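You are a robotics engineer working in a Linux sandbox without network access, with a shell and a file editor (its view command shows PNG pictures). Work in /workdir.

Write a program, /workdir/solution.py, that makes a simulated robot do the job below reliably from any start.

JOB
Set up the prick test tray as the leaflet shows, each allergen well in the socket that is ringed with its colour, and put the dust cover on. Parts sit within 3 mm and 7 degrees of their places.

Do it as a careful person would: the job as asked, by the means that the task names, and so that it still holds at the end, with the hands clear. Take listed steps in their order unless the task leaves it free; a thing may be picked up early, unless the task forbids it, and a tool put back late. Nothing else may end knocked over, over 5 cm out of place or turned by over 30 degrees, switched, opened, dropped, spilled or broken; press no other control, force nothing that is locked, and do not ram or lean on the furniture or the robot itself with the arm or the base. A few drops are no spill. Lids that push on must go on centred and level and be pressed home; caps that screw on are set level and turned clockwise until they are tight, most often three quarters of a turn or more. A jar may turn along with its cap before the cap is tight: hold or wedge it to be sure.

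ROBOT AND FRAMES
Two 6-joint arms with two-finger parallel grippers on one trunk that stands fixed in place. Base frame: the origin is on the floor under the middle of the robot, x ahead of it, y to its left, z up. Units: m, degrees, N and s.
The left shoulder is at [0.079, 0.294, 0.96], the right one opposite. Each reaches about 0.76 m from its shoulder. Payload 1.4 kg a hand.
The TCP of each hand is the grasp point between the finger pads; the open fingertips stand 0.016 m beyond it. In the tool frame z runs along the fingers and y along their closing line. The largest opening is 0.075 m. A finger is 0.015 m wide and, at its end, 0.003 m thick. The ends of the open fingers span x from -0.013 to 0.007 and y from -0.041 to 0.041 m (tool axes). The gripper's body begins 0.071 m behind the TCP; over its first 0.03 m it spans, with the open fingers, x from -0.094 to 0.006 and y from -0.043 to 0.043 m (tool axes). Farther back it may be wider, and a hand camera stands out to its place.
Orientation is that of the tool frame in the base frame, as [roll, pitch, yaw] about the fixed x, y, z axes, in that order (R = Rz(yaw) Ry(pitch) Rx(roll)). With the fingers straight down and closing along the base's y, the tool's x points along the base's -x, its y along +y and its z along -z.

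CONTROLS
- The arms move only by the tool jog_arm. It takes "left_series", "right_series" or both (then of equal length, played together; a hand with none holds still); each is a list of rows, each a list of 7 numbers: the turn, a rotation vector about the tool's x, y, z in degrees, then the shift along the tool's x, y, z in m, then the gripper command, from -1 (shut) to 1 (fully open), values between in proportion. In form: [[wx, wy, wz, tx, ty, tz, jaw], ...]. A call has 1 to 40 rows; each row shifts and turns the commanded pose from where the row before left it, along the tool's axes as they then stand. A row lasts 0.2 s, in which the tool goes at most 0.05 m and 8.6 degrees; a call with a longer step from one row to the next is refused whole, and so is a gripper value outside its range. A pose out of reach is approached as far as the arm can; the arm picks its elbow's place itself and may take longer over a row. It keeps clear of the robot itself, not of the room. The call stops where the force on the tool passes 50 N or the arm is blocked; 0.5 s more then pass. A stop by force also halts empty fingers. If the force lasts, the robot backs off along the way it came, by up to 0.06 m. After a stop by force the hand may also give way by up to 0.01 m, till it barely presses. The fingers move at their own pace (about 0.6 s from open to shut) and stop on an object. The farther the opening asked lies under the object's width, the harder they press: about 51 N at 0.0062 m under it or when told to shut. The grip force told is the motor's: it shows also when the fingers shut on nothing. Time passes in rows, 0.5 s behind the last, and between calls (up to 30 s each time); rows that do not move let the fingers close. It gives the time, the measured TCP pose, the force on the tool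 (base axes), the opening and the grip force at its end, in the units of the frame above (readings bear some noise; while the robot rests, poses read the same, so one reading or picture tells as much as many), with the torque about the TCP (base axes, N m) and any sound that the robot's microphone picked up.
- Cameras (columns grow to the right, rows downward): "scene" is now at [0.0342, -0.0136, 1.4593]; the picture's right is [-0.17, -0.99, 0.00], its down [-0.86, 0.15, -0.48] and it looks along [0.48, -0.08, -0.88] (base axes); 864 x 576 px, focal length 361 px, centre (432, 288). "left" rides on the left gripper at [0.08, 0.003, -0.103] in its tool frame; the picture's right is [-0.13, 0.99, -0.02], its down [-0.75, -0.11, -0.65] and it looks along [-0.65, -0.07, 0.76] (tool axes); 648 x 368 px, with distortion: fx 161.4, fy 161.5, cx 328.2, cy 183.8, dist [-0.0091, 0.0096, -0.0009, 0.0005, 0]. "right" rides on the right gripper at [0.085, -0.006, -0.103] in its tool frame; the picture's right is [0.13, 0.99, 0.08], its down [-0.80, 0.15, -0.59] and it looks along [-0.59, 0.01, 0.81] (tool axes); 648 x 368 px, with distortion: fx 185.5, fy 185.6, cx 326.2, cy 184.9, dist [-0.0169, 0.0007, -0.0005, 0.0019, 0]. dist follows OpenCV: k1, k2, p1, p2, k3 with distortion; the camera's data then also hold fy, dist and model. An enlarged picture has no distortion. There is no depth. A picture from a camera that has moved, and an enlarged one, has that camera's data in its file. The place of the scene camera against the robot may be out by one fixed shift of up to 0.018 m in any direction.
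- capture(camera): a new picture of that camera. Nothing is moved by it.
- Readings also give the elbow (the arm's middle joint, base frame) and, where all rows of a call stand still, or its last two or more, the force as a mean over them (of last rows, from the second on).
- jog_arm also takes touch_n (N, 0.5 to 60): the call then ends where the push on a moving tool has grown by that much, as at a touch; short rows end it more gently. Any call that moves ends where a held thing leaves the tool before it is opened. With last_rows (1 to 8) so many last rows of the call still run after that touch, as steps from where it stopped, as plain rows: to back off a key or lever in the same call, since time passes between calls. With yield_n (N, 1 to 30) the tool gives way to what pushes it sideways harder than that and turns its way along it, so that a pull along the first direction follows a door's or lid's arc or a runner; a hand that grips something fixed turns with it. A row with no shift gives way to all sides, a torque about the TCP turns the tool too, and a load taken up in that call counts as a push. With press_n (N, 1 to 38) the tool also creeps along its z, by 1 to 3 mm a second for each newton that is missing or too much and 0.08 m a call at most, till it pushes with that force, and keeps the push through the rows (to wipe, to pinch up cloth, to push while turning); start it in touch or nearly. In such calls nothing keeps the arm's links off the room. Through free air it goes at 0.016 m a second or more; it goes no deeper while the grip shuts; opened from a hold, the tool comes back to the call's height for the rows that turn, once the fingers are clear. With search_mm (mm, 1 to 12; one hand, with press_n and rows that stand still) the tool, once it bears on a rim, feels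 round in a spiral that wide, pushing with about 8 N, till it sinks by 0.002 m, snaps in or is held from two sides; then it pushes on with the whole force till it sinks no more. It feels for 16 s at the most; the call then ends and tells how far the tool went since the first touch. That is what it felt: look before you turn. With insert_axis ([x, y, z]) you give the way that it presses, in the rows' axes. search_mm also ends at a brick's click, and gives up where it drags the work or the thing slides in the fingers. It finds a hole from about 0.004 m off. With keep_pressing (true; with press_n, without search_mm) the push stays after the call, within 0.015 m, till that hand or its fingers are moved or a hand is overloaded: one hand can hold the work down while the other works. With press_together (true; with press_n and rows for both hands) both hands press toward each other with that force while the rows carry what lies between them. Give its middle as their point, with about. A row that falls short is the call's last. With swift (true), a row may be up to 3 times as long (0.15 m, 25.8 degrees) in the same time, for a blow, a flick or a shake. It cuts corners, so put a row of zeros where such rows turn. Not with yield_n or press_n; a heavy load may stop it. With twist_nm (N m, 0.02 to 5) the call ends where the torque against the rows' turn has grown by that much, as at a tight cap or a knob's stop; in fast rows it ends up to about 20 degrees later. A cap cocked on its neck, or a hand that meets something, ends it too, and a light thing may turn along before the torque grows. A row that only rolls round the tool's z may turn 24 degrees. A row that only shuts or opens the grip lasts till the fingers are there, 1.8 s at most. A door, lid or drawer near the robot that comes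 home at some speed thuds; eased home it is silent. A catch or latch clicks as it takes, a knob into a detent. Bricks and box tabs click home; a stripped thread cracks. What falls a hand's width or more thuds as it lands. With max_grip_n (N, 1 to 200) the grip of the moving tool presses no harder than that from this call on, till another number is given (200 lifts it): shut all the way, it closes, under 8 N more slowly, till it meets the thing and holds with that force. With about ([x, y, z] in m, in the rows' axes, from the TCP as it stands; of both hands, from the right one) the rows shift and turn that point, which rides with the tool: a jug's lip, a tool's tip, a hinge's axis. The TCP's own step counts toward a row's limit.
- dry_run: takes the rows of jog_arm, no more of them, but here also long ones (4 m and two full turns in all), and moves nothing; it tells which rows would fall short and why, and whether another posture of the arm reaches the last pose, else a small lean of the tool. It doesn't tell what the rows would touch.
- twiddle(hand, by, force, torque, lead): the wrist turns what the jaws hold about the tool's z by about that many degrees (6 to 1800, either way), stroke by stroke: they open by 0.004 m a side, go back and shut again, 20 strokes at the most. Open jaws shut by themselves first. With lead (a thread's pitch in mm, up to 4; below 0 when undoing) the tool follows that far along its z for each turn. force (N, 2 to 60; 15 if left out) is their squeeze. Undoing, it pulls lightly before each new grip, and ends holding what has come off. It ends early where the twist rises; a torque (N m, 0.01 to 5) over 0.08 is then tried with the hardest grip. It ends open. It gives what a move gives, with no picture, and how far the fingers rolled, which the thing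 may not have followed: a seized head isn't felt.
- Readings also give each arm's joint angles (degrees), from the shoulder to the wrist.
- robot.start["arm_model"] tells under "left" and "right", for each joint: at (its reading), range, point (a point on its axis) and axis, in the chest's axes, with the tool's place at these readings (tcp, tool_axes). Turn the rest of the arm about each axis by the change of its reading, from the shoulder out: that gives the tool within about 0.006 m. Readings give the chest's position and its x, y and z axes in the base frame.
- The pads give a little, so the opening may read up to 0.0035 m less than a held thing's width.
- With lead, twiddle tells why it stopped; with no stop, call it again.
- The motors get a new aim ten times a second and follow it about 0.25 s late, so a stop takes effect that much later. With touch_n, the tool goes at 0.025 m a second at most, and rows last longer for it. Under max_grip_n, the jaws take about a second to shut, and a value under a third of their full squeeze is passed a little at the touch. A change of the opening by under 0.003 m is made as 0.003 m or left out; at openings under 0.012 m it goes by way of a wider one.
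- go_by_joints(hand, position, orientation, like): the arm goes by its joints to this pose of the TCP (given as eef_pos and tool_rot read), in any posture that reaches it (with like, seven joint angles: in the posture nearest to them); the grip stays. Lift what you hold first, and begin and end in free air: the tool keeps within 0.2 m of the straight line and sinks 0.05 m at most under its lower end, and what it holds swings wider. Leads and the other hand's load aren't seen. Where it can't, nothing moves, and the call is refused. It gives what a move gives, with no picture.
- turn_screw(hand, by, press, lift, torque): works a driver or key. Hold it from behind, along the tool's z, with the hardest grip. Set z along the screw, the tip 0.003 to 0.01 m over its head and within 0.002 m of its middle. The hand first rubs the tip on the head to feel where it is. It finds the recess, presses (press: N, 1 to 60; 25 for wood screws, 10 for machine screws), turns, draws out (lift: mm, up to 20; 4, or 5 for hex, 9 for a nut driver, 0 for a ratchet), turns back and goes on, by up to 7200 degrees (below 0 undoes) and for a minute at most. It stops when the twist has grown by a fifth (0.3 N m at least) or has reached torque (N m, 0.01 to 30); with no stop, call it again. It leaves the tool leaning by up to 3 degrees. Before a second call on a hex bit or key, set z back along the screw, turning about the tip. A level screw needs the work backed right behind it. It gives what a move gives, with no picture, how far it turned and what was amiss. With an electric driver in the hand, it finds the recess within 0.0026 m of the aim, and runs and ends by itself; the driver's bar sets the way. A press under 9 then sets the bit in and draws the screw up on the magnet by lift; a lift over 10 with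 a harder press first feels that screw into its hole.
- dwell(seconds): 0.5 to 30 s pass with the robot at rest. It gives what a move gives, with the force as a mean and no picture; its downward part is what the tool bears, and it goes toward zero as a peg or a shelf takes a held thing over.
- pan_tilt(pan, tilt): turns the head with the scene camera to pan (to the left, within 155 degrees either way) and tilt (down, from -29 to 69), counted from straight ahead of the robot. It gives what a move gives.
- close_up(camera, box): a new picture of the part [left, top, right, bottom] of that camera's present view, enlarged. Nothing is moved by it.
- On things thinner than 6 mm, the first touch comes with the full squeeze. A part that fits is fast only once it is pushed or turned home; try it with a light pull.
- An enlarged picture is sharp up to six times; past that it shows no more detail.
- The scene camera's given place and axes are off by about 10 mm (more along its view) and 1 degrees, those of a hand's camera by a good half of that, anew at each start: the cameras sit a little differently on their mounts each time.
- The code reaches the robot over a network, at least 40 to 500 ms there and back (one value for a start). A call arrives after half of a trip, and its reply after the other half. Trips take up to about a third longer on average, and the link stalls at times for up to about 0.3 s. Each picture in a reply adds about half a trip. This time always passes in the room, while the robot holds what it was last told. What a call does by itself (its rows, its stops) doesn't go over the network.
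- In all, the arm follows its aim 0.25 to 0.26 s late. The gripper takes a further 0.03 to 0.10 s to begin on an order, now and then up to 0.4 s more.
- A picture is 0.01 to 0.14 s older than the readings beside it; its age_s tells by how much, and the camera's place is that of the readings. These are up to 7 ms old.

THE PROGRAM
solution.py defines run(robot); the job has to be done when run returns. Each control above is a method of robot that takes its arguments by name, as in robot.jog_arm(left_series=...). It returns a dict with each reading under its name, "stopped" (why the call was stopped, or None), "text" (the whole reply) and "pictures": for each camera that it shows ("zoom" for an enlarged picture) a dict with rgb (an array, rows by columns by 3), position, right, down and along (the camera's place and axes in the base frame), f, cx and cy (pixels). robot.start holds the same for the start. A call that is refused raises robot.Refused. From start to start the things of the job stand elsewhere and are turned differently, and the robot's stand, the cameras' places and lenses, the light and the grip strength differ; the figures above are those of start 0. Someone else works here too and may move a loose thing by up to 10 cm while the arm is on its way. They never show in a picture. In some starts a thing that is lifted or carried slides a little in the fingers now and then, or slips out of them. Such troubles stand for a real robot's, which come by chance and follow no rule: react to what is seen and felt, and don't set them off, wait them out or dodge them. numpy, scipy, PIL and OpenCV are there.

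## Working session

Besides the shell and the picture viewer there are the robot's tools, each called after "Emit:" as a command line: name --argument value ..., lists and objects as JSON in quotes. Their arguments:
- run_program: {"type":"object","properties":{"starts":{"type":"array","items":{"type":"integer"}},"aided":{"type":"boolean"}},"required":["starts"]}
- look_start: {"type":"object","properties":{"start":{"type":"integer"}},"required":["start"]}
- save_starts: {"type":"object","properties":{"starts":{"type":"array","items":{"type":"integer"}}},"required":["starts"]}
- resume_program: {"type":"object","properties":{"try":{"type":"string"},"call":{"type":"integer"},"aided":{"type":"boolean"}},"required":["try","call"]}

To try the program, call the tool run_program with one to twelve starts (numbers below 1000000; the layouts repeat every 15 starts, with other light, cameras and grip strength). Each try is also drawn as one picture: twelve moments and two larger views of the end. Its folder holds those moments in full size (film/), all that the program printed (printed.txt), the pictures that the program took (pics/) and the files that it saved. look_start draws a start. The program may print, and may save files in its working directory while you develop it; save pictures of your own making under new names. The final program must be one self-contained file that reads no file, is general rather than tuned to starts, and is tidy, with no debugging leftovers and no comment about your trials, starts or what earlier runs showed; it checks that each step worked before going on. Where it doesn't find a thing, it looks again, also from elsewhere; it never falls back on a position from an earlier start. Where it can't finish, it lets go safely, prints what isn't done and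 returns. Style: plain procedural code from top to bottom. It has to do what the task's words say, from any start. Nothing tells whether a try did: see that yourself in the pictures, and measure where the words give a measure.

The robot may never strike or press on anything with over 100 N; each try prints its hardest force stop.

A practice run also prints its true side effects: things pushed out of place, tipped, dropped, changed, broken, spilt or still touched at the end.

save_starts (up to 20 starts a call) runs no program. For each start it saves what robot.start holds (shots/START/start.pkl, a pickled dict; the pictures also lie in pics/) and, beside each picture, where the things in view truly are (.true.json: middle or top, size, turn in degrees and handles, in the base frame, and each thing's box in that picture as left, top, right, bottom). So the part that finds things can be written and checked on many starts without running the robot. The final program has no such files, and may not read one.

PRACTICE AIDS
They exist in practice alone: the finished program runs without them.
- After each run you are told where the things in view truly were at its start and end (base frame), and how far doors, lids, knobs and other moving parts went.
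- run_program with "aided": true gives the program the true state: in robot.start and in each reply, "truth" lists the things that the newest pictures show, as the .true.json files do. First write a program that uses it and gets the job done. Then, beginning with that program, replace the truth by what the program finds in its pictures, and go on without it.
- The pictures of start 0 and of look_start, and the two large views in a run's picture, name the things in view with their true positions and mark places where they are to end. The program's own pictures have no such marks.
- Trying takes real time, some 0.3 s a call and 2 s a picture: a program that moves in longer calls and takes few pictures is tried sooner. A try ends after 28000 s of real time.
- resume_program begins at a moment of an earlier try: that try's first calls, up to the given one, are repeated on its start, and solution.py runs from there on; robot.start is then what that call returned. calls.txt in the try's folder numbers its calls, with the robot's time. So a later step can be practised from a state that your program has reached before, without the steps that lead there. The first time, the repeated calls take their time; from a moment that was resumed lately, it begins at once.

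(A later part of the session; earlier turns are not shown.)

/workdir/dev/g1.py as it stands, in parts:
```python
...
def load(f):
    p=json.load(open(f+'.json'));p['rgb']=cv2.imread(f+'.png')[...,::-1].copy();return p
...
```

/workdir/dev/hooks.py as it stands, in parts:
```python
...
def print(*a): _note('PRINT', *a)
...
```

```bash
cd /workdir; cat src/70_plan.py src/85_find.py
```

```text
# ---------------------------------------------------------------- choosing arm, grasp and way

SOCKET_DEPTH = 16
PAD, PAD_END, PAD_TIP = np.array([(0.5, 0, 7), (1.5, 0, 11.5), (0, 0, 14.5)]) * MM
# What it costs to come no nearer to anything than each of the MARGINS; the first entry is for a collision.
TIP_COSTS = np.array([np.inf, 7, 3, 1.5, 0.7, 0.2, 0, 0, 0])
HAND_COSTS = np.array([np.inf, np.inf, 14, 8, 4, 2, 0.7, 0.2, 0])
STOPOVER_COST = 5
HANDY_SPOTS = [(0.3, 0.2), (0.42, 0.18), (0.3, 0), (0.3, -0.2)]
# How much wider than a part the fingers open: to take it, to take it where room is short, and to let it go.
TAKE_OPENING, TIGHT_OPENING = 14 * MM, 5 * MM
PUT_OPENING = dict(well=8 * MM, plate=8 * MM, applicator=16 * MM, cover=20 * MM)


def grasps_of(part):
    """The ways to hold a part: the tool's pose in the part's frame, the width gripped, and a cost."""
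    leans, steep = range(-30, 51, 10), [*range(-120, -59, 10), -52, -40, *range(60, 121, 10)]
    ways = dict(
        well=[((0, 0, 14.5), spin(0), leans, PAD, 20, 0), ((0, 0, 10), spin(0), steep, PAD_END, 20, 1),
              ((0, 0, -14.5), END_OVER_END, leans, PAD_END, 20, 1)]
        + [((0, 0, z), spin(0), [-120, -90, -60, 60, 90, 120], PAD_END, 20, 2) for z in (4, -2, -8)]
        + [((0, 0, 0), spin(side, (1, 0, 0)), [0], PAD_END, 38, 2) for side in (90, -90)],
        plate=[((0, y, 15), spin(yaw), leans, PAD, 6, 0) for y in (96, -96) for yaw in (0, 180)],
        applicator=[((0, 0, 22), spin(yaw), leans, PAD, 24, 0) for yaw in (90, -90)]
        + [((0, 0, 23.5), spin(yaw), leans, PAD, 6, 4) for yaw in (0, 180)]
        + [((0, 0, z), spin(yaw), steep, PAD_TIP, width, 5) for yaw in (90, -90) for z, width in ((20, 24), (3, 54))]
        + [((0, 0, 13.2), spin(yaw) @ spin(side, (1, 0, 0)), range(-60, 61, 15), PAD_TIP, 27, 5)
           for yaw in (0, 180) for side in (90, -90)]
        + [((x, 0, 3), spin(yaw), range(0, 360, 30), PAD_END, 10, 6) for yaw in (0, 180) for x in (-19, 19)],
        cover=[((0, 0, 81), spin(yaw), leans, PAD, 44, 0) for yaw in (0, 180)]
        + [((0, 0, 81), spin(yaw), leans, PAD, 12, 4) for yaw in (90, -90)])[part["kind"]]
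    return [dict(tool=shift(*np.multiply(middle, part["mm"])) @ facing @ tool_pose(0, lean) @ shift(*-pad),
                 width=width * part["mm"], cost=cost + min(abs(lean - 10), 40) ** 2 / 1200)
            for middle, facing, angles, pad, width, cost in ways for lean in angles]


def flat_view_cost(grasp):
    """What it costs that the hand's camera sees a seat from low down, where it can hardly tell near from far."""
    return 80 * max(-grasp["tool"][2, 0] - 0.5, 0) ** 2


def holder(cell):
    return next((arm for arm in cell["arms"].values() if arm["held"]), None)


def present_grasp(arm):
    return dict(tool=inv(arm["hold"]), width=arm["width"], cost=0)


def alike(part, place):
    """All the poses in which the part looks as it does at this one."""
    if part["kind"] != "well":
        return [place, place @ spin(180)]
    axis = place[:3, 2]
    level = unit(np.cross(UP, axis) if abs(axis[2]) < 0.7 else np.cross(axis, (1, 0, 0)))
    return [pose(np.c_[np.cross(level, axis), level, axis], place[:3, 3]) @ spin(a) for a in range(0, 360, 12)]


def seats_of(cell, part):
    """The free places where the leaflet wants such a part, in the order in which they are best filled.

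    The middle applicator comes last: the hand can lean there, as it must with one that has fallen over."""
    spots = dict(well=[(x, y, 19 - SOCKET_DEPTH) for (x, y), ring in zip(SOCKETS, cell["tray"]["colour"])
                       if ring == part["colour"]],
                 plate=[(0, 0, 13.3)], applicator=[(0, y, 38 - SOCKET_DEPTH) for y in (72, 36, -36, -72, 0)],
                 cover=[(0, 0, -8.8)])[part["kind"]]
    seats = [cell["tray"]["pose"] @ shift(*np.multiply(spot, part["mm"])) for spot in spots]
    taken = [p["pose"] for p in cell["parts"] if p["seated"] and p["kind"] == part["kind"]]
    return [seat for seat in seats if all(np.linalg.norm((seat - t)[:3, 3]) > 0.01 for t in taken)]


def tool_costs(cell, arm, tools, gap, heights):
    """How awkward each tool pose is for the joints and for the room round the hand; infinite if impossible.

    A pose that has been tried costs more, so that a second attempt differs from the first."""
    costs = np.full(len(tools), np.inf)
    reads = reading_for(arm, tools, 1)
    margin = np.minimum(*(joint_margin(joints_for(arm, shift(0, 0, z) @ reads)) for z in (0, 0.07)))
    reachable, pts = np.flatnonzero((margin > 3) & (tools[:, 2, 2] < -0.45)), hand_points(arm, gap)
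    for first in range(0, len(reachable), 100):
        able = reachable[first:first + 100]
        tips, rest = (swept(tools[able], pts[(pts[:, 2] > -5 * MM) == which]) for which in (True, False))
        beyond = (apply(inv(cell["mat"]["pose"]), rest[:, ::7]) / cell["mat"]["mm"])[..., 1]
        off_mat = np.maximum(np.abs(beyond).max(1) - BLOCKS["mat"][0][3] - 20, 0)
        costs[able] = (TIP_COSTS[clearance(heights, tips)] + HAND_COSTS[clearance(heights, rest)]
                       + (np.maximum(28 - margin[able], 0) / 10) ** 2 + (off_mat / 45) ** 2)
        costs[able[(swept(reads[able], pts[::3])[..., ::2] < STAND_BERTH).all(2).any(1)]] = np.inf
    for tried in arm["tried"]:
        costs += 3 * np.exp(-(((tools - tried) * (1.6, 1.6, 1.6, 60)) ** 2).sum((1, 2)))
    return costs


def cheapest(cell, grasps, places, opening, heights, extra=0):
    """For each arm and grasp, the lowest cost over the part's poses, and which pose has it."""
    costs = np.zeros((len(cell["arms"]), len(grasps), len(places)))
    for (k, arm), width in itertools.product(enumerate(cell["arms"].values()), {g["width"] for g in grasps}):
        chosen = [i for i, g in enumerate(grasps) if g["width"] == width]
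        tools = np.concatenate([np.array(places) @ grasps[i]["tool"] for i in chosen])
        costs[k, chosen] = tool_costs(cell, arm, tools, width + opening, heights).reshape(len(chosen), -1) + extra
    return costs.min(2), np.array(places)[costs.argmin(2)]


def on_mat(cell, part, place):
    """The pose raised or lowered till the part just touches the mat."""
    return shift(0, 0, cell["mat"]["pose"][2, 3] - corners_of(part, place)[:, 2].min()) @ place


def free_places(cell, part, turns, heights):
    """For each turn, a few handy places on the mat where the part can be put down clear of everything."""
    mm, mat, places = part["mm"], cell["mat"]["pose"], []
    grid = np.array([shift(*apply(mat, (x * mm, y * mm, 0))[:2], 0)
                     for x in range(-135, 136, 15) for y in range(-270, 271, 15)])
    for t in turns:
        spots = grid @ on_mat(cell, part, pose(t[:3, :3]))
        pts = swept(spots, surface_points(part))
        within = (np.abs(apply(inv(mat), pts))[..., :2] < np.multiply(BLOCKS["mat"][0][2:4], mm)).all((1, 2))
        pts[..., 2] = mat[2, 3] + MARGINS[-1] + MM
        spots = spots[within & (clearance(heights, pts) == len(MARGINS))]
        if len(spots):
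            nearest = {np.argmin(np.linalg.norm(spots[:, :2, 3] - wish, axis=1)) for wish in HANDY_SPOTS}
            places += [spots[k] for k in nearest]
    return places


def stopovers(cell, part, heights):
    """Free places where the part can be put down to be taken anew."""
    turns = [spin(yaw) @ RESTS[part["kind"]][-1][0] for yaw in range(0, 360, 45)]
    return free_places(cell, part, turns + [np.eye(4)] * (part["kind"] == "well"), heights)


def settling(cell, part, place):
    """Poses from which the part, let go, comes to rest at this one on the mat, with a cost for each."""
    if part["kind"] != "well":
        return alike(part, place), 0
    tips, foot, poses = np.array([0, 7, -7, 13, -13]), shift(0, 0, -19 * part["mm"]), alike(part, place)
    tipped = [foot @ spin(tip, (0, 1, 0)) @ inv(foot) for tip in tips * (2 if tilt_of(place) > 45 else 1)]
    return [on_mat(cell, part, t @ tip) for tip in tipped for t in poses], np.repeat(tips ** 2 / 45, len(poses))


def plan_move(cell, part, opening=TAKE_OPENING):
    """The first move on the cheapest way to a seat, which may lead over stopovers; None if there is no way."""
    heights, grasps = height_map(cell, known_parts(cell, part)), grasps_of(part)
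    arms, release = list(cell["arms"].values()), PUT_OPENING[part["kind"]]
    grasps += [present_grasp(arm) for arm in arms if arm["held"]]
    grip_costs = np.array([g["cost"] for g in grasps])
    if holder(cell):
        take, sources = np.full((len(arms), len(grasps)), np.inf), np.full((len(arms), len(grasps)), None)
        take[[bool(arm["held"]) for arm in arms], -1] = 0
    else:
        take, sources = cheapest(cell, grasps, alike(part, part["pose"]), opening, heights)
    rests = seats = seats_of(cell, part)
    puts = [cheapest(cell, grasps, alike(part, seat), release, heights) for seat in seats]
    puts = [(costs + [flat_view_cost(g) for g in grasps], places) for costs, places in puts]
    onward = 1.5 * np.arange(len(seats))
    if (take + grip_costs + puts[0][0]).min() > take.min() + puts[0][0].min() + STOPOVER_COST:
        stops = stopovers(cell, part, heights)
        puts += [cheapest(cell, grasps, poses, release, heights, extra)
                 for poses, extra in (settling(cell, part, stop) for stop in stops)]
        takes = [cheapest(cell, grasps, alike(part, stop), TAKE_OPENING, heights)[0] for stop in stops]
        rests, onward = seats + stops, np.r_[onward, np.full(len(stops), np.inf)]
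        for _ in range(3):
            best = np.min([put + rest for (put, _), rest in zip(puts, onward)], axis=0) + grip_costs
            onward[len(seats):] = [(again + best).min() + STOPOVER_COST for again in takes]
    total = np.array([take + grip_costs + put + rest for (put, _), rest in zip(puts, onward)])
    stop, side, grasp = np.unravel_index(np.argmin(total), total.shape)
    if np.isinf(total.min()):
        return None
    return dict(arm=arms[side], grasp=grasps[grasp], source=sources[side, grasp], opening=opening,
                target=puts[stop][1][side, grasp], rest=rests[stop], final=stop < len(seats))


def plan_pick_up(cell, part):
    """Any way to get hold of an awkwardly placed part, or None.

    The fingertips may brush what it lies on, and the fingers may close at a slant, so that they turn it."""
    heights = height_map(cell, known_parts(cell, part)) - 6 * MM
    slants = {angle: shift(*PAD) @ spin(angle, (1, 0, 0)) @ shift(*-PAD) for angle in (0, 10, -10, 20, -20)}
    grasps = [dict(g, tool=g["tool"] @ slant, slant=slant, cost=g["cost"] / 2 + angle ** 2 / 60)
              for g in grasps_of(part) for angle, slant in slants.items()]
    costs, sources = cheapest(cell, grasps, alike(part, part["pose"]), TIGHT_OPENING, heights)
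    side, grasp = np.unravel_index(np.argmin(costs + [g["cost"] for g in grasps]), costs.shape)
    if np.isinf(costs.min()):
        return None
    return dict(arm=list(cell["arms"].values())[side], grasp=grasps[grasp], source=sources[side, grasp],
                opening=TIGHT_OPENING)


def plan_set_down(cell, arm):
    """The move that puts the held part on the mat as nearly upright as the grasp allows; None if there is no room."""
    part, heights = arm["held"], height_map(cell, known_parts(cell))
    turns = [tool_pose(yaw, lean) @ arm["hold"] for yaw in range(-90, 91, 45) for lean in range(-20, 51, 10)]
    places = np.reshape(free_places(cell, part, turns, heights), (-1, 4, 4))
    costs = tool_costs(cell, arm, shift(0, 0, 3 * MM) @ places @ inv(arm["hold"]),
                       arm["width"] + PUT_OPENING[part["kind"]], heights) + [tilt_of(t) / 4 for t in places]
    if not np.isfinite(costs).any():
        return None
    return dict(arm=arm, grasp=present_grasp(arm), target=places[costs.argmin()], rest=places[costs.argmin()],
                final=False)


# ---------------------------------------------------------------- finding a part that is not as expected

# Places in the mat's frame round which the hands' cameras search, in millimetres.
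LOOKOUTS = [(-110, 260), (110, 260), (110, 10), (-110, 10), (110, -240), (-110, -240)]


def look_at(cell, part, place, heights_over):
    """Takes a hand to where its camera has a clear view of the part at this pose. Gives that arm, or None."""
    pts, (low, high) = corners_of(part, place), heights_over
    top = np.r_[place[:2, 3], pts[:, 2].max()]
    draws = cell["chance"].uniform((-150, -15, -0.7 * high, -0.6 * high, low), (150, 45, 0.5 * high, 0.6 * high, high),
                                   (800, 5))
    tools = np.array([tool_pose(yaw, lean, top + pos) for yaw, lean, *pos in draws])
    heights, others = height_map(cell, known_parts(cell), 0.045), solids_of(known_parts(cell, part))
    options = [(np.inf, None, None)]
    for arm in cell["arms"].values():
        good = tools[sees(arm, tools, pts)]
        for tool, cost in zip(good, tool_costs(cell, arm, good, arm["gap"], heights)):
            eye = tool @ arm["eye"]
            away = (eye - place)[:3, 3]
            cost += 20 * (hidden(eye[:3, 3], pts, others, -MM).mean() + np.linalg.norm(away)) - 6 * unit(away)[2]
            cost += np.interp(squareness(eye, part, place), [0, 0.6, 0.75, 1], [5, 0, 0, 5 * (part["kind"] in TELLING)])
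            options.append((cost + arm["parked"], arm, tool))
    _, arm, tool = min(options, key=lambda option: option[0])
    if arm:
        hover_over(cell, arm, tool, 0)
    return arm


def inspect(cell, part, place):
    """Whether a close look finds the part near this place. Notes how it lies, or that it sits in its seat.

    Small parts are easily mistaken, so two looks in a row have to agree on them."""
    for _ in range(4):
        part["pose"] = before = place
        arm = look_at(cell, part, before, (0.05, 0.12))
        part["pose"], place = None, arm and sight_resting(cell, arm, part, before, askew=True)
        if place is None:
            return False
        agreed = np.linalg.norm((place - before)[:3, 3]) < 0.015 and abs(place[:, 2] @ before[:, 2]) > 0.93
        if part["kind"] not in TELLING or agreed and telling(true_tool(arm) @ arm["eye"], part, place):
            break
    else:
        return False
    sunk = floor_under(cell, place[:3, 3]) + RESTS[part["kind"]][-1][1] * part["mm"] - place[2, 3]
    part.update(pose=shift(0, 0, sunk if 0 < sunk < 0.008 and tilt_of(place) > 45 else 0) @ place, doubtful=False)
    for seat in seats_of(cell, part):
        if np.linalg.norm((seat - place)[:3, 3]) < 0.012 and tilt_of(place) < 12:
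            sight_seated(cell, arm, part, seat)
    return True


def searches(cell, part):
    """Views from above, each with its area: by the scene camera, ever wider, and then by the hands' cameras."""
    for border in (0.08, 0.2):
        yield overview(cell, border)
    for x, y in LOOKOUTS:
        middle = cell["mat"]["pose"] @ shift(x * MM, y * MM, 0)
        arm = look_at(cell, part, middle, (0.17, 0.22))
        if arm:
            area = area_round(middle[None, :3, 3], 0.15)
            yield mosaic(cell, arm["side"], true_tool(arm) @ arm["eye"], arm["balance"], area, 0.16), area


def find(cell, part):
    """Whether the part is found, where it was last believed to be or at a promising place in one of the searches."""
    if part["pose"] is not None and inspect(cell, part, part["pose"]):
        return True
    tried = []
    for view, area in searches(cell, part):
        finds = [(promise(cell, part, fit), fit[0]) for fit in candidates(cell, view, part["kind"], area)
                 if all(np.linalg.norm((fit[0] - t)[:2, 3]) > 0.015 for t in tried)]
        for worth, place in sorted(finds, key=lambda item: -item[0])[:2]:
            if worth > 0.33:
                tried.append(place)
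                if inspect(cell, part, place):
                    return True
    return False
```

```bash
cd /workdir; cat src/80_handle.py src/90_run.py; cd dev; sh build.sh; cat fl.sh
```

```text
# ---------------------------------------------------------------- taking and putting

# For each kind: how high over its place the hand lines up and how far it reaches into its seat, in millimetres.
HOVER = dict(well=42, plate=42, applicator=45, cover=68)
ENTRY = dict(well=SOCKET_DEPTH, plate=14.7, applicator=21, cover=8.8)
GRIP = dict(well=35, plate=200, applicator=35, cover=200)
RUN_UP = np.radians([0.7, 0.7, 0.7, 1.2, 1.2, 1.2])
DEAD_BAND = np.radians([0, 0.6, 0.6, 0.9, 0, 0])
MOST_LAG = np.radians([2, 3, 3.5, 4, 4, 4])


def descent(arm, tool, height):
    """The commanded joint angles that take the fingers straight down to the pose, ever more slowly."""
    levels = height * np.linspace(1, 0, 3 + int(np.sqrt(abs(height) / MM))) ** 2
    return joints_for(arm, reading_for(arm, np.array([shift(0, 0, z) @ tool for z in levels]))) + arm["lag"]


def lower(cell, arm, tool):
    """Goes straight down to the pose. Gives the height by which the fingers stay short of it."""
    drive(cell, arm, link_frames(arm, descent(arm, tool, true_tool(arm)[2, 3] - tool[2, 3])[1:])[-1])
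    return true_tool(arm)[2, 3] - tool[2, 3]


def lift(cell, arm, height):
    """Goes straight up; each joint is first led across the band in which friction holds it still."""
    line = joints_for(arm, np.array([shift(0, 0, z) @ arm["aim"] for z in height * np.linspace(0, 1, 7) ** 1.5]))
    drive(cell, arm, link_frames(arm, line[1:] + np.clip(line[-1] - line[0], -DEAD_BAND, DEAD_BAND))[-1])


def approach(cell, arm, tool, height, tolerance):
    """Comes down on the pose from that height till the fingers stop within the tolerance.

    Friction holds a joint back by about the same angle whenever it comes from the same side, so each joint
    gets a run-up, and its lag on one approach is added to its command on the next."""
    for gain in (1, 0.7, 0.6, 0.5):
        line = descent(arm, tool, height)
        side = np.where(line[-1] - line[0] > -0.003, RUN_UP, -RUN_UP)
        drive(cell, arm, link_frames(arm, np.vstack([line[0] - np.outer((0, 1, 1, 0.5, 0.15), side), line]))[-1], 0.015)
        lag = arm["lag"] + gain * (line[-1] - arm["joints"] - arm["lag"])
        arm["lag"] = lag / max(np.abs(lag / MOST_LAG).max(), 1)
        if np.linalg.norm((true_tool(arm) - tool)[:3, 3] * (1, 1, 0.45)) < tolerance:
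            return


def hover_over(cell, arm, tool, height):
    for other in cell["arms"].values():
        if other is not arm:
            park(cell, other)
    travel(cell, arm, shift(0, 0, height + 0.02) @ tool, height_map(cell, known_parts(cell), 0.045))
    approach(cell, arm, shift(0, 0, height) @ tool, 0.02, np.inf)


def take(cell, part, move):
    """Looks at the part from close by and picks it up."""
    arm, grasp, source = move["arm"], move["grasp"], move["source"]
    arm["tried"].append(source @ grasp["tool"])
    set_gap(cell, arm, grasp["width"] + move["opening"])
    hover_over(cell, arm, source @ grasp["tool"], 0.04)
    place = sight_resting(cell, arm, part, source)
    if place is None or np.linalg.norm((place - source)[:3, 3]) > 12 * MM or place[:3, 2] @ source[:3, 2] < 0.95:
        raise Mishap("it does not lie as it was seen")
    approach(cell, arm, place @ grasp["tool"], 0.035, min(1.5 * MM, move["opening"] / 5))
    hold = inv(true_tool(arm)) @ place
    if np.linalg.norm((hold @ grasp["tool"])[:3, 3]) > 5 * MM:
        raise Mishap("the hand could not get to it")
    hold[1, 3] = inv(grasp["tool"])[1, 3]
    set_gap(cell, arm, 0, max_grip_n=GRIP[part["kind"]])
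    if not -3.5 * MM < arm["gap"] - grasp["width"] < 2 * MM:
        set_gap(cell, arm, grasp["width"] + move["opening"])
        raise Mishap("the fingers did not close on it")
    arm.update(held=part, hold=grasp.get("slant", np.eye(4)) @ hold, width=grasp["width"])
    arm["tried"].pop()
    part["pose"] = None
    lift(cell, arm, 0.04)


def check_hold(cell, arm, target):
    """Looks at the held part, which must still lie in the fingers as the move was planned. Gives the close-up."""
    view = sight_hold(cell, arm, target)
    slip = offset(arm["grasp"], inv(arm["hold"]))
    if np.linalg.norm(slip[3:]) > 7 * MM or np.degrees(np.linalg.norm(slip[:3])) > 8:
        raise Mishap("it slid in the fingers")
    return view


def miss_of(cell, arm, view, seat):
    """How far each corner of the held part is from its place in the seat, wherever the view shows the tray."""
    part, place = arm["held"], true_tool(arm) @ arm["hold"]
    return corners_of(part, place) - corners_of(part, tray_drift(cell, arm, view, part, place) @ seat)


def feel_for_seat(cell, arm):
    """Presses the held well on the rim of its socket and lets the hand feel its way in.

    Where the hand gives up, the push is taken off and the well is set upright over its foot again."""
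    down, upright = -true_tool(arm)[2, :3], arm["aim"][:3, :3]
    if not drive(cell, arm, [arm["aim"]] * 5, press_n=8, search_mm=4, insert_axis=down.tolist())["stopped"]:
        foot = apply(arm["hold"], -19 * arm["held"]["mm"] * UP)
        set_aim(cell, arm, pose(upright, apply(arm["read"], foot) - upright @ foot))


def insert(cell, arm, seat):
    """Lines the held part up just over its seat, lowers it, and checks that it went in.

    If it is caught more than once, a well feels for its socket, and the aim goes round the middle by a millimetre."""
    part = arm["held"]
    hover, entry = HOVER[part["kind"]] * MM, ENTRY[part["kind"]] * part["mm"]
    aims = [seat, seat] + [shift(*way * MM) @ seat for way in spokes(4)[[0, 2, 1, 3]]]
    for retry, aim in enumerate(aims):
        for tolerance in np.array([1.3, 1.5, 1.8, 2.2, 3]) * MM:
            over = shift(0, 0, entry + 4 * MM) @ arm["drift"] @ aim @ inv(arm["hold"])
            approach(cell, arm, over, hover - entry - 4 * MM, 1.1 * MM)
            if np.linalg.norm(miss_of(cell, arm, check_hold(cell, arm, seat), aim)[:, :2], axis=1).max() < tolerance:
                break
        else:
            raise Mishap("it could not be lined up with its seat")
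        tool = arm["drift"] @ aim @ inv(arm["hold"])
        sank = all(lower(cell, arm, shift(0, 0, z) @ tool) < short
                   for z, short in ((entry - 8 * MM, 4 * MM), (-2 * MM, 7 * MM)))
        if not sank and retry and part["kind"] == "well":
            feel_for_seat(cell, arm)
        if miss_of(cell, arm, sight_hold(cell, arm, seat), seat)[:, 2].max() < entry / 2:
            return
        lift(cell, arm, entry + 0.012)
    raise Mishap("it did not go into its seat")


def touch_down(cell, arm, place):
    """Lowers the held part to the pose, and on till it bears on something."""
    for depth in np.array([3, 7, 11]) * MM:
        if lower(cell, arm, shift(0, 0, -depth) @ place @ inv(arm["hold"])) > 3 * MM:
            return


def let_go(cell, arm, place):
    part, arm["held"] = arm["held"], None
    part.update(pose=place, doubtful=True)
    set_gap(cell, arm, arm["width"] + PUT_OPENING[part["kind"]])
    lift(cell, arm, 0.04)


def put(cell, part, move):
    """Carries the held part to its seat or to a stopover, lets it go and checks how it sits."""
    arm, target = move["arm"], move["target"]
    arm["grasp"] = move["grasp"]["tool"]
    arm["tried"].append(target @ arm["grasp"])
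    hover_over(cell, arm, target @ inv(arm["hold"]), HOVER[part["kind"]] * MM)
    view = check_hold(cell, arm, target)
    if move["final"]:
        tray_drift(cell, arm, view, part, true_tool(arm) @ arm["hold"])
        insert(cell, arm, target)
    else:
        touch_down(cell, arm, target)
    arm["tried"].pop()
    let_go(cell, arm, move["rest"])
    part["doubtful"] = not sight_seated(cell, arm, part, target) if move["final"] else tilt_of(move["rest"]) > 1


# ---------------------------------------------------------------- the job

def name_of(part):
    return f"{part['colour']} well" if part["kind"] == "well" else part["kind"]


def attempt(cell, action, *arguments):
    """Runs the action and gives its result. If it goes wrong, tells why and gives None."""
    try:
        return action(cell, *arguments)
    except (Mishap, cell["robot"].Refused) as trouble:
        print(f"{cell['doing']}: {trouble}")
        return None


def advance(cell, part):
    """Brings the part one move nearer to its seat. Gives whether there is a further move to try."""
    if cell["tray"]["doubtful"]:
        overview(cell, 0.08)
    arm = holder(cell)
    if arm:
        move = plan_move(cell, part) or plan_set_down(cell, arm)
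    elif (part["pose"] is None or part["doubtful"]) and (not find(cell, part) or part["seated"]):
        move = None
    else:
        move = plan_move(cell, part) or plan_move(cell, part, TIGHT_OPENING) or plan_pick_up(cell, part)
        part["doubtful"] = True
        if move:
            take(cell, part, move)
    if move and "target" in move:
        put(cell, part, move)
    return bool(move) and not part["seated"]


def rise(cell):
    for arm in cell["arms"].values():
        if not arm["parked"]:
            set_aim(cell, arm, shift(0, 0, 0.008) @ arm["read"])
            lift(cell, arm, 0.04)


def empty_hand(cell, arm):
    """Puts what the hand holds on a free place of the mat, or else straight down."""
    move = plan_set_down(cell, arm)
    if move:
        attempt(cell, hover_over, arm, move["target"] @ inv(arm["hold"]), 0.04)
    if arm["held"]:
        attempt(cell, touch_down, arm, landing(cell, arm["held"], true_tool(arm) @ arm["hold"]))
    if arm["held"]:
        let_go(cell, arm, true_tool(arm) @ arm["hold"])


def seat_part(cell, part):
    cell["doing"] = name_of(part)
    for _ in range(8):
        more = attempt(cell, advance, part)
        if more is None:
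            attempt(cell, rise)
        elif not more:
            break
    if holder(cell):
        attempt(cell, empty_hand, holder(cell))


def do_step(cell, parts):
    """Seats the parts of one step of the leaflet. Gives whether a look from above then shows them all in place."""
    for _ in range(3):
        for part in parts:
            if not part["seated"]:
                seat_part(cell, part)
        attempt(cell, survey, parts)
        if all(part["seated"] for part in parts):
            return True
    return False


def get_ready(cell):
    """Measures the robot and finds the kit. Gives the leaflet's steps, each with its parts."""
    for arm in cell["arms"].values():
        park(cell, arm)
    find_tray(cell)
    calibrate(cell)
    wells = [make_part("well", cell["scale"], None, colour) for colour in cell["tray"]["colour"]]
    plate, *applicators, cover = (make_part(kind, cell["scale"], None)
                                  for kind in ["plate"] + ["applicator"] * 5 + ["cover"])
    cell["parts"] = [*wells, plate, *applicators, cover]
    survey(cell)
    if plate["pose"] is not None:
        cell["obstacles"] = [make_part("spacers", cell["scale"], plate["pose"])]
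    return {"back row": wells[:5], "front row": wells[5:], "guide plate": [plate], "applicators": applicators,
            "dust cover": [cover]}


def run(robot):
    cell = dict(robot=robot, lenses=robot.start["pictures"], arms={side: make_arm(robot.start, side) for side in SIDES},
                parts=[], obstacles=[], leaflet=180, chance=np.random.default_rng(0), doing="getting ready")
    steps = attempt(cell, get_ready) or attempt(cell, get_ready)
    left = list(steps or ["the whole job"])
    while steps and left and do_step(cell, steps[left[0]]):
        left.pop(0)
    for arm in cell["arms"].values():
        attempt(cell, park, arm)
    if steps and left:
        print("Not seated:", ", ".join(name_of(part) for part in steps[left[0]] if not part["seated"]))
    print("Not done: " + ", ".join(left) if left else "The tray is set up and covered.")
1904 solution.py
# fl.sh RUN from to : brief log
awk -v a=$2 -v b=$3 '$1>=a && $1<=b' /workdir/runs/$1/log.txt | grep -v "approach\|lift\|set_aim\|follow\|drift\|lower" | sed 's/  */ /g; s/applicator/app/g; s/\[ /[/g' | cut -c1-${4:-150}
```

Emit:
run_program --starts '[135,150,165]'

```text
start 135: the program ran to its end; ended at 1218 s after 571 calls; force stops 0; side effects: none; picture: runs/029_start135/film.png
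truly, at the start (base frame, m): allergen well middle [0.539, 0.105, 0.762], turned -69.0 degrees; allergen well middle [0.305, -0.134, 0.754], turned -170.0 degrees; allergen well middle [0.282, 0.036, 0.754], turned -37.0 degrees; allergen well middle [0.432, 0.141, 0.762], turned -104.0 degrees; allergen well middle [0.495, 0.148, 0.762], turned 76.0 degrees; allergen well middle [0.575, 0.276, 0.745], turned -170.0 degrees; allergen well middle [0.364, 0.172, 0.762], turned -63.0 degrees; allergen well middle [0.594, 0.163, 0.762], turned -143.0 degrees; allergen well middle [0.439, 0.195, 0.762], turned 36.0 degrees; allergen well middle [0.491, 0.207, 0.762], turned -84.0 degrees; guide plate middle [0.395, -0.053, 0.768], turned -93.0 degrees; twin applicator middle [0.422, -0.202, 0.771], turned -172.0 degrees; twin applicator middle [0.456, -0.197, 0.771], turned -172.0 degrees; twin applicator middle [0.489, -0.192, 0.771], turned -172.0 degrees; twin applicator middle [0.523, -0.188, 0.771], turned -172.0 degrees; twin applicator middle [0.557, -0.183, 0.771], turned -172.0 degrees
truly, at the end (base frame, m): allergen well middle [0.535, 0.031, 0.767], turned -118.0 degrees; allergen well middle [0.539, -0.003, 0.767], turned -62.0 degrees; allergen well middle [0.544, -0.037, 0.767], turned -26.0 degrees; allergen well middle [0.549, -0.07, 0.767], turned -92.0 degrees; allergen well middle [0.554, -0.104, 0.767], turned -108.0 degrees; allergen well middle [0.498, 0.026, 0.767], turned -83.0 degrees; allergen well middle [0.502, -0.008, 0.767], turned -28.0 degrees; allergen well middle [0.507, -0.042, 0.767], turned 144.0 degrees; allergen well middle [0.512, -0.075, 0.767], turned -46.0 degrees; allergen well middle [0.516, -0.109, 0.767], turned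 -109.0 degrees; guide plate middle [0.525, -0.038, 0.785], turned -82.0 degrees; twin applicator middle [0.536, -0.107, 0.788], turned -82.0 degrees; twin applicator middle [0.525, -0.039, 0.788], turned -81.0 degrees; twin applicator middle [0.521, -0.004, 0.788], turned -83.0 degrees; twin applicator middle [0.529, -0.073, 0.788], turned -82.0 degrees; twin applicator middle [0.516, 0.03, 0.788], turned -82.0 degrees
['white well: the hand was stopped: stopped in row ', 'The tray is set up and covered.'] calls 571 real 1657 cpu 149 MB 267

start 150: the program ran to its end; ended at 1096 s after 536 calls; force stops 0; side effects: none; picture: runs/029_start150/film.png
truly, at the start (base frame, m): allergen well middle [0.539, 0.105, 0.762], turned -69.0 degrees; allergen well middle [0.306, -0.134, 0.754], turned -170.0 degrees; allergen well middle [0.282, 0.036, 0.754], turned -37.0 degrees; allergen well middle [0.432, 0.141, 0.762], turned -104.0 degrees; allergen well middle [0.495, 0.148, 0.762], turned 77.0 degrees; allergen well middle [0.573, 0.271, 0.745], turned -175.0 degrees; allergen well middle [0.364, 0.172, 0.762], turned -63.0 degrees; allergen well middle [0.594, 0.163, 0.762], turned -143.0 degrees; allergen well middle [0.439, 0.195, 0.762], turned 36.0 degrees; allergen well middle [0.491, 0.208, 0.762], turned -84.0 degrees; guide plate middle [0.395, -0.052, 0.768], turned -93.0 degrees; twin applicator middle [0.422, -0.202, 0.771], turned -172.0 degrees; twin applicator middle [0.456, -0.197, 0.771], turned -172.0 degrees; twin applicator middle [0.489, -0.192, 0.771], turned -172.0 degrees; twin applicator middle [0.523, -0.188, 0.771], turned -172.0 degrees; twin applicator middle [0.557, -0.183, 0.771], turned -172.0 degrees
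truly, at the end (base frame, m): allergen well middle [0.535, 0.031, 0.767], turned -155.0 degrees; allergen well middle [0.539, -0.003, 0.767], turned 166.0 degrees; allergen well middle [0.544, -0.036, 0.767], turned -36.0 degrees; allergen well middle [0.549, -0.07, 0.767], turned -102.0 degrees; allergen well middle [0.554, -0.104, 0.767], turned 96.0 degrees; allergen well middle [0.498, 0.026, 0.767], turned 121.0 degrees; allergen well middle [0.502, -0.008, 0.767], turned -25.0 degrees; allergen well middle [0.506, -0.042, 0.767], turned 119.0 degrees; allergen well middle [0.511, -0.075, 0.767], turned -24.0 degrees; allergen well middle [0.516, -0.109, 0.767], turned -158.0 degrees; guide plate middle [0.525, -0.039, 0.785], turned -82.0 degrees; twin applicator middle [0.526, -0.039, 0.788], turned -81.0 degrees; twin applicator middle [0.518, 0.029, 0.788], turned 98.0 degrees; twin applicator middle [0.531, -0.074, 0.788], turned -82.0 degrees; twin applicator middle [0.536, -0.107, 0.788], turned -82.0 degrees; twin applicator middle [0.52, -0.005, 0.788], turned -82.0 degrees
['black well: it does not lie as it was seen', 'The tray is set up and covered.'] calls 536 real 1579 cpu 146 MB 256

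start 165: the program ran to its end; ended at 1279 s after 589 calls; force stops 0; side effects: none; picture: runs/029_start165/film.png
truly, at the start (base frame, m): allergen well middle [0.539, 0.105, 0.762], turned -69.0 degrees; allergen well middle [0.305, -0.134, 0.754], turned -170.0 degrees; allergen well middle [0.282, 0.036, 0.754], turned -37.0 degrees; allergen well middle [0.432, 0.141, 0.762], turned -104.0 degrees; allergen well middle [0.495, 0.148, 0.762], turned 76.0 degrees; allergen well middle [0.572, 0.274, 0.745], turned -173.0 degrees; allergen well middle [0.364, 0.172, 0.762], turned -63.0 degrees; allergen well middle [0.594, 0.163, 0.762], turned -143.0 degrees; allergen well middle [0.439, 0.195, 0.762], turned 36.0 degrees; allergen well middle [0.491, 0.207, 0.762], turned -84.0 degrees; guide plate middle [0.395, -0.053, 0.768], turned -93.0 degrees; twin applicator middle [0.422, -0.202, 0.771], turned -172.0 degrees; twin applicator middle [0.456, -0.197, 0.771], turned -172.0 degrees; twin applicator middle [0.489, -0.192, 0.771], turned -172.0 degrees; twin applicator middle [0.523, -0.188, 0.771], turned -172.0 degrees; twin applicator middle [0.557, -0.183, 0.771], turned -172.0 degrees
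truly, at the end (base frame, m): allergen well middle [0.535, 0.031, 0.767], turned -154.0 degrees; allergen well middle [0.54, -0.004, 0.767], turned -63.0 degrees; allergen well middle [0.545, -0.036, 0.767], turned -37.0 degrees; allergen well middle [0.549, -0.07, 0.767], turned -73.0 degrees; allergen well middle [0.554, -0.104, 0.767], turned -69.0 degrees; allergen well middle [0.497, 0.026, 0.767], turned 160.0 degrees; allergen well middle [0.503, -0.008, 0.767], turned -16.0 degrees; allergen well middle [0.507, -0.042, 0.767], turned 146.0 degrees; allergen well middle [0.512, -0.076, 0.767], turned -48.0 degrees; allergen well middle [0.517, -0.11, 0.767], turned -170.0 degrees; guide plate middle [0.525, -0.039, 0.785], turned -82.0 degrees; twin applicator middle [0.516, 0.029, 0.788], turned 98.0 degrees; twin applicator middle [0.525, -0.038, 0.788], turned -82.0 degrees; twin applicator middle [0.529, -0.072, 0.788], turned -82.0 degrees; twin applicator middle [0.521, -0.006, 0.788], turned -82.0 degrees; twin applicator middle [0.535, -0.106, 0.788], turned -82.0 degrees
['The tray is set up and covered.'] calls 589 real 1807 cpu 130 MB 266
```

```bash
cd /workdir; grep -n "STOP\|PRINT\|white" runs/029_start135/log.txt | cut -c1-220; grep -n "white" runs/029_start150/log.txt runs/029_start165/log.txt | cut -c1-200
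```

```text
114: 201 == white left 100/-20>0/57 w19 c2.3 stopover t13 8.61 t=408
117: 207 STOP stopped in row 14 (left hand): the arm was blocked (forearm on something outside); the commanded pose is now the measured one
118: 207 PRINT white well: the hand was stopped: stopped in row 14 (left hand): the arm was blocked (forearm on something outside); the commanded pose is now the measured one
123: 212 == white left 99/-1>-135/0 w19 c3.3 stopover t90 8.77 t=448
136: 231 == white right 44/50>-96/-40 w19 c2.3 stopover t0 8.69 t=508
146: 246 == white left -84/30>-60/30 w19 c0.3  0.15 t=561
389: 571 PRINT The tray is set up and covered.
runs/029_start150/log.txt:137: 238 == white left 97/-31>-48/53 w19 c2.3 stopover t7 8.40 t=511
runs/029_start150/log.txt:148: 254 == white left -84/30>-60/30 w19 c0.3  0.17 t=563
runs/029_start165/log.txt:119: 214 == white left 7/18>-135/6 w35 c2.1 stopover t90 8.21 t=466
runs/029_start165/log.txt:131: 230 == white right 134/39>144/-45 w18 c2.3 stopover t7 8.79 t=517
runs/029_start165/log.txt:142: 248 == white left -84/30>-60/30 w18 c0.3  0.16 t=576
```

```bash
cd /workdir; sed -n 110,135p runs/029_start135/log.txt | cut -c1-200; cd dev; cat > q.py <<'E'
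import pickle, numpy as np
np.set_printoptions(precision=3, suppress=True, linewidth=200)
L=pickle.load(open('/workdir/runs/029_start135/log.pkl','rb'))
for i in range(202,212):
    n,k,r=L['calls'][i]
    print(i+1,n,len(k.get('left_series',[])),r['left_eef_pos'],r['left_tool_rot'],r['left_joint angles'],r['left_elbow'],r['left_force'])
print(L['calls'][206][2]['text'][:900])
E
python3 q.py; ls ../runs/029_start135/pics | awk -F_ '$1>=170 && $1<=260' | grep png | tr '\n' ' '
```

```text
 198 follow tray=0.89 [0.1 0.2 0.1]
 198 survey 1.49 [('red', '[530.  26. 774.]t1'), ('brow', '[534.  -8. 773.]t1'), ('gree', '[539. -41. 774.]t1'), ('oran', '[544. -75. 774.]t1'), ('blac', '[ 549. -109.  774.]t0')]
 200   approach x1 [ 0.5 -4.4  3.8  0.6 -0.1 -0.3] F [0.  0.3 1. ]
 201   INSPECT well=0.77 [  9.6  -4.5   1.1 -16.2  88.5  -0.1] left [578.7 268.9 751.9] t89 
 201 == white left 100/-20>0/57 w19 c2.3 stopover t13 8.61 t=408
 204   approach x1 [ 1.2  1.3  3.1  0.6 -0.3 -0.1] F [-1.3  0.6  0.1]
 205   resting well=0.83 [ 3.2  2.8  0.5  0.4  0.1 -0.1]
 207 STOP stopped in row 14 (left hand): the arm was blocked (forearm on something outside); the commanded pose is now the measured one
 207 PRINT white well: the hand was stopped: stopped in row 14 (left hand): the arm was blocked (forearm on something outside); the commanded pose is now the measured one
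 208   set_aim [0. 0. 8. 0. 0. 0.] -> [-1.6 -1.1  1.8 -0.2  0.6  0.2] [ 0.5  0.6 -0.4] 0.80
 209   lift [-3.4 -0.5 44.  -0.2  0.3 -0.2] gap 33.30
 211   approach x1 [ 1.7 -3.  12.7  0.5 -1.1 -0.3] F [-1.7  1.1 -0.4]
 212   INSPECT well=0.78 [ 1.2 -2.4 -0.3 -0.7 -0.1 -0.5] left [579.9 266.5 751.6] t90 
 212 == white left 99/-1>-135/0 w19 c3.3 stopover t90 8.77 t=448
 215   approach x1 [ 2.   0.5  2.1  0.3 -0.2  0.1] F [-1.1 -0.1  0.6]
 216   resting well=0.73 [ 1.6  3.   5.9 -0.2 -0.   0.3]
 217   approach x1 [-0.4 -0.4 -0.7  0.1 -0.2 -0. ] F [-0.8 -0.1 -0.4]
 218   grip 18.10 F [-1.3 -0.9  0.2]
 219   lift [-6.8 -0.8 34.3 -0.   1.4  0.1] gap 18.10
 222   approach x1 [ 0.8  0.5  9.  -0.1 -1.2 -0.5] F [-0.7 -0.2  0.2]
 223   hold well=0.81 dhold [ 0.2 -0.   1.3 -0.  -0.  -0.1]
 224   lower [-0.2 -1.7 -0.1 -0.1 -0.1 -0.4] F [-0.1  0.4  4.1]
 225   lower [ 0.5 -1.   3.8 -0.2 -0.1 -0.2] F [ 0.2 -0.5  4.9]
 227   lift [-4.4  3.8 36.6  0.8  0.6 -0.2] gap 27.00
 230   approach x1 [ 3.1 -0.4  4.6 -0.1 -0.3  0. ] F [-0.7 -0.5 -0.2]
 231   INSPECT well=0.88 [-3.9 -1.4 -0.9 -0.3  0.3 -0.3] left [313.9  55.3 757.6] t89 
203 jog_arm 19 [0.5797, 0.2928, 0.8219] [-172.8, -20.7, -81.9] [-10.3, 57.0, 0.0, 62.7, 53.4, 69.2, 90.4] [0.2979, 0.3429, 1.1041] [-4.6, -0.1, 0.9]
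204 jog_arm 12 [0.5809, 0.2941, 0.8069] [-172.1, -20.3, -81.9] [-10.3, 57.9, 0.0, 64.6, 49.9, 69.5, 90.5] [0.3001, 0.344, 1.1001] [-1.3, 0.6, 0.1]
170_zoom.png 173_zoom.png 180_zoom.png 187_zoom.png 200_zoom.png 206_zoom.png 210_zoom.png 212_zoom.png 216_zoom.png 219_zoom.png 223_zoom.png 226_zoom.png 227_zoom.png 228_zoom.png 229_zoom.png 230_zoom.png 231_zoom.png 234_zoom.png 239_zoom.png 247_zoom.png 251_zoom.png 259_zoom.png Traceback (most recent call last):
  File "/workdir/dev/q.py", line 6, in <module>
    print(i+1,n,len(k.get('left_series',[])),r['left_eef_pos'],r['left_tool_rot'],r['left_joint angles'],r['left_elbow'],r['left_force'])
                                             ~^^^^^^^^^^^^^^^^
KeyError: 'left_eef_pos'
```

View /workdir/start0/pics/000_scene.png

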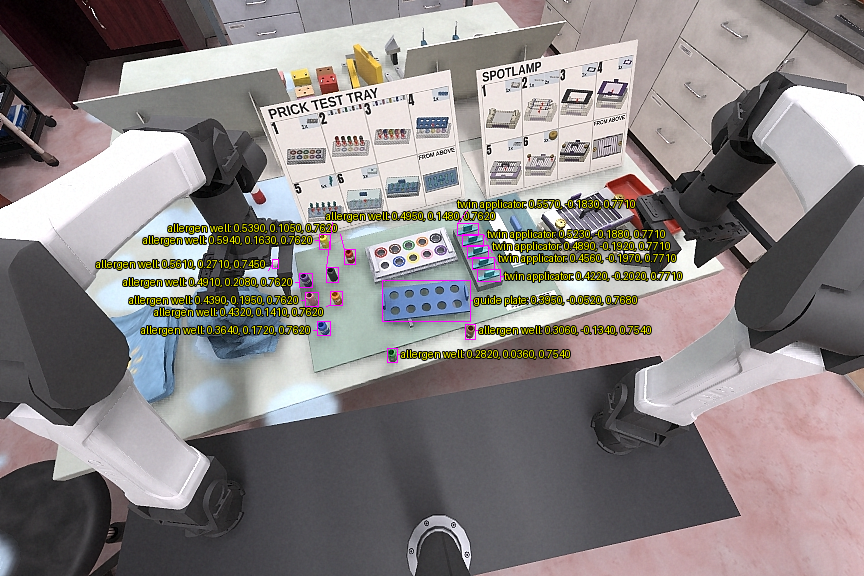

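```bash
cd /workdir/dev; cat > q.py <<'E'
import pickle, numpy as np
np.set_printoptions(precision=3, suppress=True, linewidth=200)
L=pickle.load(open('/workdir/runs/029_start135/log.pkl','rb'))
for i in range(202,218):
    n,k,r=L['calls'][i]
    if 'left_eef_pos' in r: print(i+1,n,len(k.get('left_series',[])),r['left_eef_pos'],r['left_tool_rot'],r['left_joint angles'],r['left_elbow'],r['left_force'])
print(L['calls'][206][2]['text'][:700])
print(L['start']['arm_model']['left'])
E
python3 q.py; ls ../runs/029_start135/film; ls ../runs/029_start135/pics | head -30 | grep png | tr '\n' ' '
```

```text
203 jog_arm 19 [0.5797, 0.2928, 0.8219] [-172.8, -20.7, -81.9] [-10.3, 57.0, 0.0, 62.7, 53.4, 69.2, 90.4] [0.2979, 0.3429, 1.1041] [-4.6, -0.1, 0.9]
204 jog_arm 12 [0.5809, 0.2941, 0.8069] [-172.1, -20.3, -81.9] [-10.3, 57.9, 0.0, 64.6, 49.9, 69.5, 90.5] [0.3001, 0.344, 1.1001] [-1.3, 0.6, 0.1]
206 jog_arm 13 [0.6029, 0.2968, 0.7981] [-166.5, -20.3, -83.9] [-10.3, 59.9, 0.0, 63.8, 43.5, 69.3, 90.7] [0.304, 0.3438, 1.0919] [-1.2, -0.8, 1.4]
207 jog_arm 14 [0.6125, 0.2935, 0.801] [-164.1, -19.9, -85.7] [-9.7, 60.4, 0.0, 62.4, 42.3, 69.5, 90.2] [0.3058, 0.342, 1.0899] [1.1, 0.0, -0.2]
208 go_by_joints 0 [0.6109, 0.2924, 0.8028] [-164.8, -20.0, -85.3] [-9.6, 60.3, 0.0, 62.1, 43.2, 69.4, 90.4] [0.3059, 0.3418, 1.091] [0.5, 0.6, -0.4]
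209 jog_arm 6 [0.612, 0.2928, 0.8501] [-164.3, -20.1, -85.7] [-9.7, 56.7, 0.0, 58.1, 50.4, 69.3, 90.2] [0.2969, 0.34, 1.105] [1.3, -0.2, -0.6]
210 jog_arm 17 [0.6228, 0.2528, 0.8542] [-168.9, 43.5, -119.7] [11.5, 50.8, 0.0, 66.5, 33.8, 125.6, 58.0] [0.28, 0.2551, 1.127] [3.8, -1.7, 0.5]
211 jog_arm 12 [0.6191, 0.2484, 0.8368] [-169.5, 44.2, -120.4] [12.3, 51.4, 0.0, 69.7, 30.2, 126.5, 58.0] [0.2809, 0.252, 1.1251] [-1.7, 1.1, -0.4]
213 jog_arm 2 [0.6191, 0.2484, 0.837] [-169.4, 44.2, -120.4] [12.3, 51.3, 0.0, 69.7, 30.1, 126.5, 57.9] [0.2809, 0.252, 1.1251] [0.1, -0.5, 0.6]
214 jog_arm 12 [0.594, 0.2663, 0.8179] [-173.3, -2.4, -80.1] [-1.5, 59.7, 0.0, 52.8, 60.5, 88.7, 98.7] [0.3082, 0.306, 1.0929] [-4.8, -0.5, 0.5]
215 jog_arm 12 [0.5947, 0.2677, 0.8025] [-172.9, -2.4, -79.6] [-1.6, 60.1, 0.0, 55.7, 56.7, 88.7, 99.1] [0.3089, 0.307, 1.0921] [-1.1, -0.1, 0.6]
217 jog_arm 13 [0.5916, 0.2701, 0.7669] [-172.9, -2.7, -79.5] [-1.9, 62.2, 0.0, 60.1, 50.3, 88.4, 98.8] [0.313, 0.3089, 1.0829] [-0.8, -0.1, -0.4]
218 jog_arm 2 [0.5926, 0.2704, 0.7673] [-172.8, -2.9, -79.5] [-2.0, 62.3, 0.0, 59.8, 50.3, 88.2, 98.8] [0.314, 0.309, 1.0831] [-1.3, -0.9, 0.2]
clock: 437.3
left_eef_pos: [0.6125, 0.2935, 0.801]
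left_tool_rot: [-164.1, -19.9, -85.7]
left_force: [1.1, 0.0, -0.2]
left_wrist_torque: [0.01, -0.03, 0.01]
left_finger_gap: 0.0333
left_grip_force: 0.1
left_joint angles: [-9.7, 60.4, 0.0, 62.4, 42.3, 69.5, 90.2]
left_elbow: [0.3058, 0.342, 1.0899]
right_eef_pos: [0.2715, -0.4205, 0.9975]
right_tool_rot: [-179.7, 0.0, 179.9]
right_force: [-0.2, -0.5, 0.6]
right_wrist_torque: [0.01, 0.01, 0.0]
right_finger_gap: 0.0274
right_grip_force: 0.1
right_joint angles: [-25.1, 2.2, 0.0, 98.3, 79.3, 90.3, -25.0]
right_elbow: [0.087, -0.3129, 1.224]
left joints allow a turn about the tool's z of: [210.0, -20.0]
the left forearm leant on something, up to 1
{'at': [-36.15, 4.41, 0.01, 104.46, 71.43, 90.9, -36.71], 'range': [[-148.0, 173.0], [-88.0, 118.0], [0.0, 0.0], [2.0, 175.0], [-88.0, 88.0], [2.0, 178.0], [-118.0, 118.0]], 'point': [[0.06, 0.3, -0.0409], [0.0762, 0.3118, 0.0], [0.0762, 0.3118, 0.0], [0.0926, 0.3238, 0.2632], [0.2954, 0.472, 0.2407], [0.327, 0.4951, 0.1665], [0.2946, 0.4721, 0.1314]], 'axis': [[0.0, 0.0, -1.0], [-0.5899, 0.8075, 0.0], [0.0, 0.0, 0.0], [-0.5899, 0.8075, 0.0], [-0.5899, 0.8075, 0.0], [0.8074, 0.5899, -0.0052], [0.0134, -0.0096, 0.9999]], 'slides': [False, False, False, False, False, False, False], 'tcp': [0.2489, 0.4738, 0.0011], 'tool_axes': [[-0.9999, 0.0097, 0.0135], [0.0098, 0.9999, 0.0094], [-0.0134, 0.0096, -0.9999]]}
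00_0s.png
01_38s.png
02_79s.png
03_131s.png
04_190s.png
05_273s.png
06_391s.png
07_569s.png
08_792s.png
09_930s.png
10_1091s.png
11_1218s.png
000_left.png 000_right.png 000_scene.png 004_scene.png 005_zoom.png 006_zoom.png 009_zoom.png 010_zoom.png 012_zoom.png 013_zoom.png 016_zoom.png 017_zoom.png 020_zoom.png 022_zoom.png 025_zoom.png 
```

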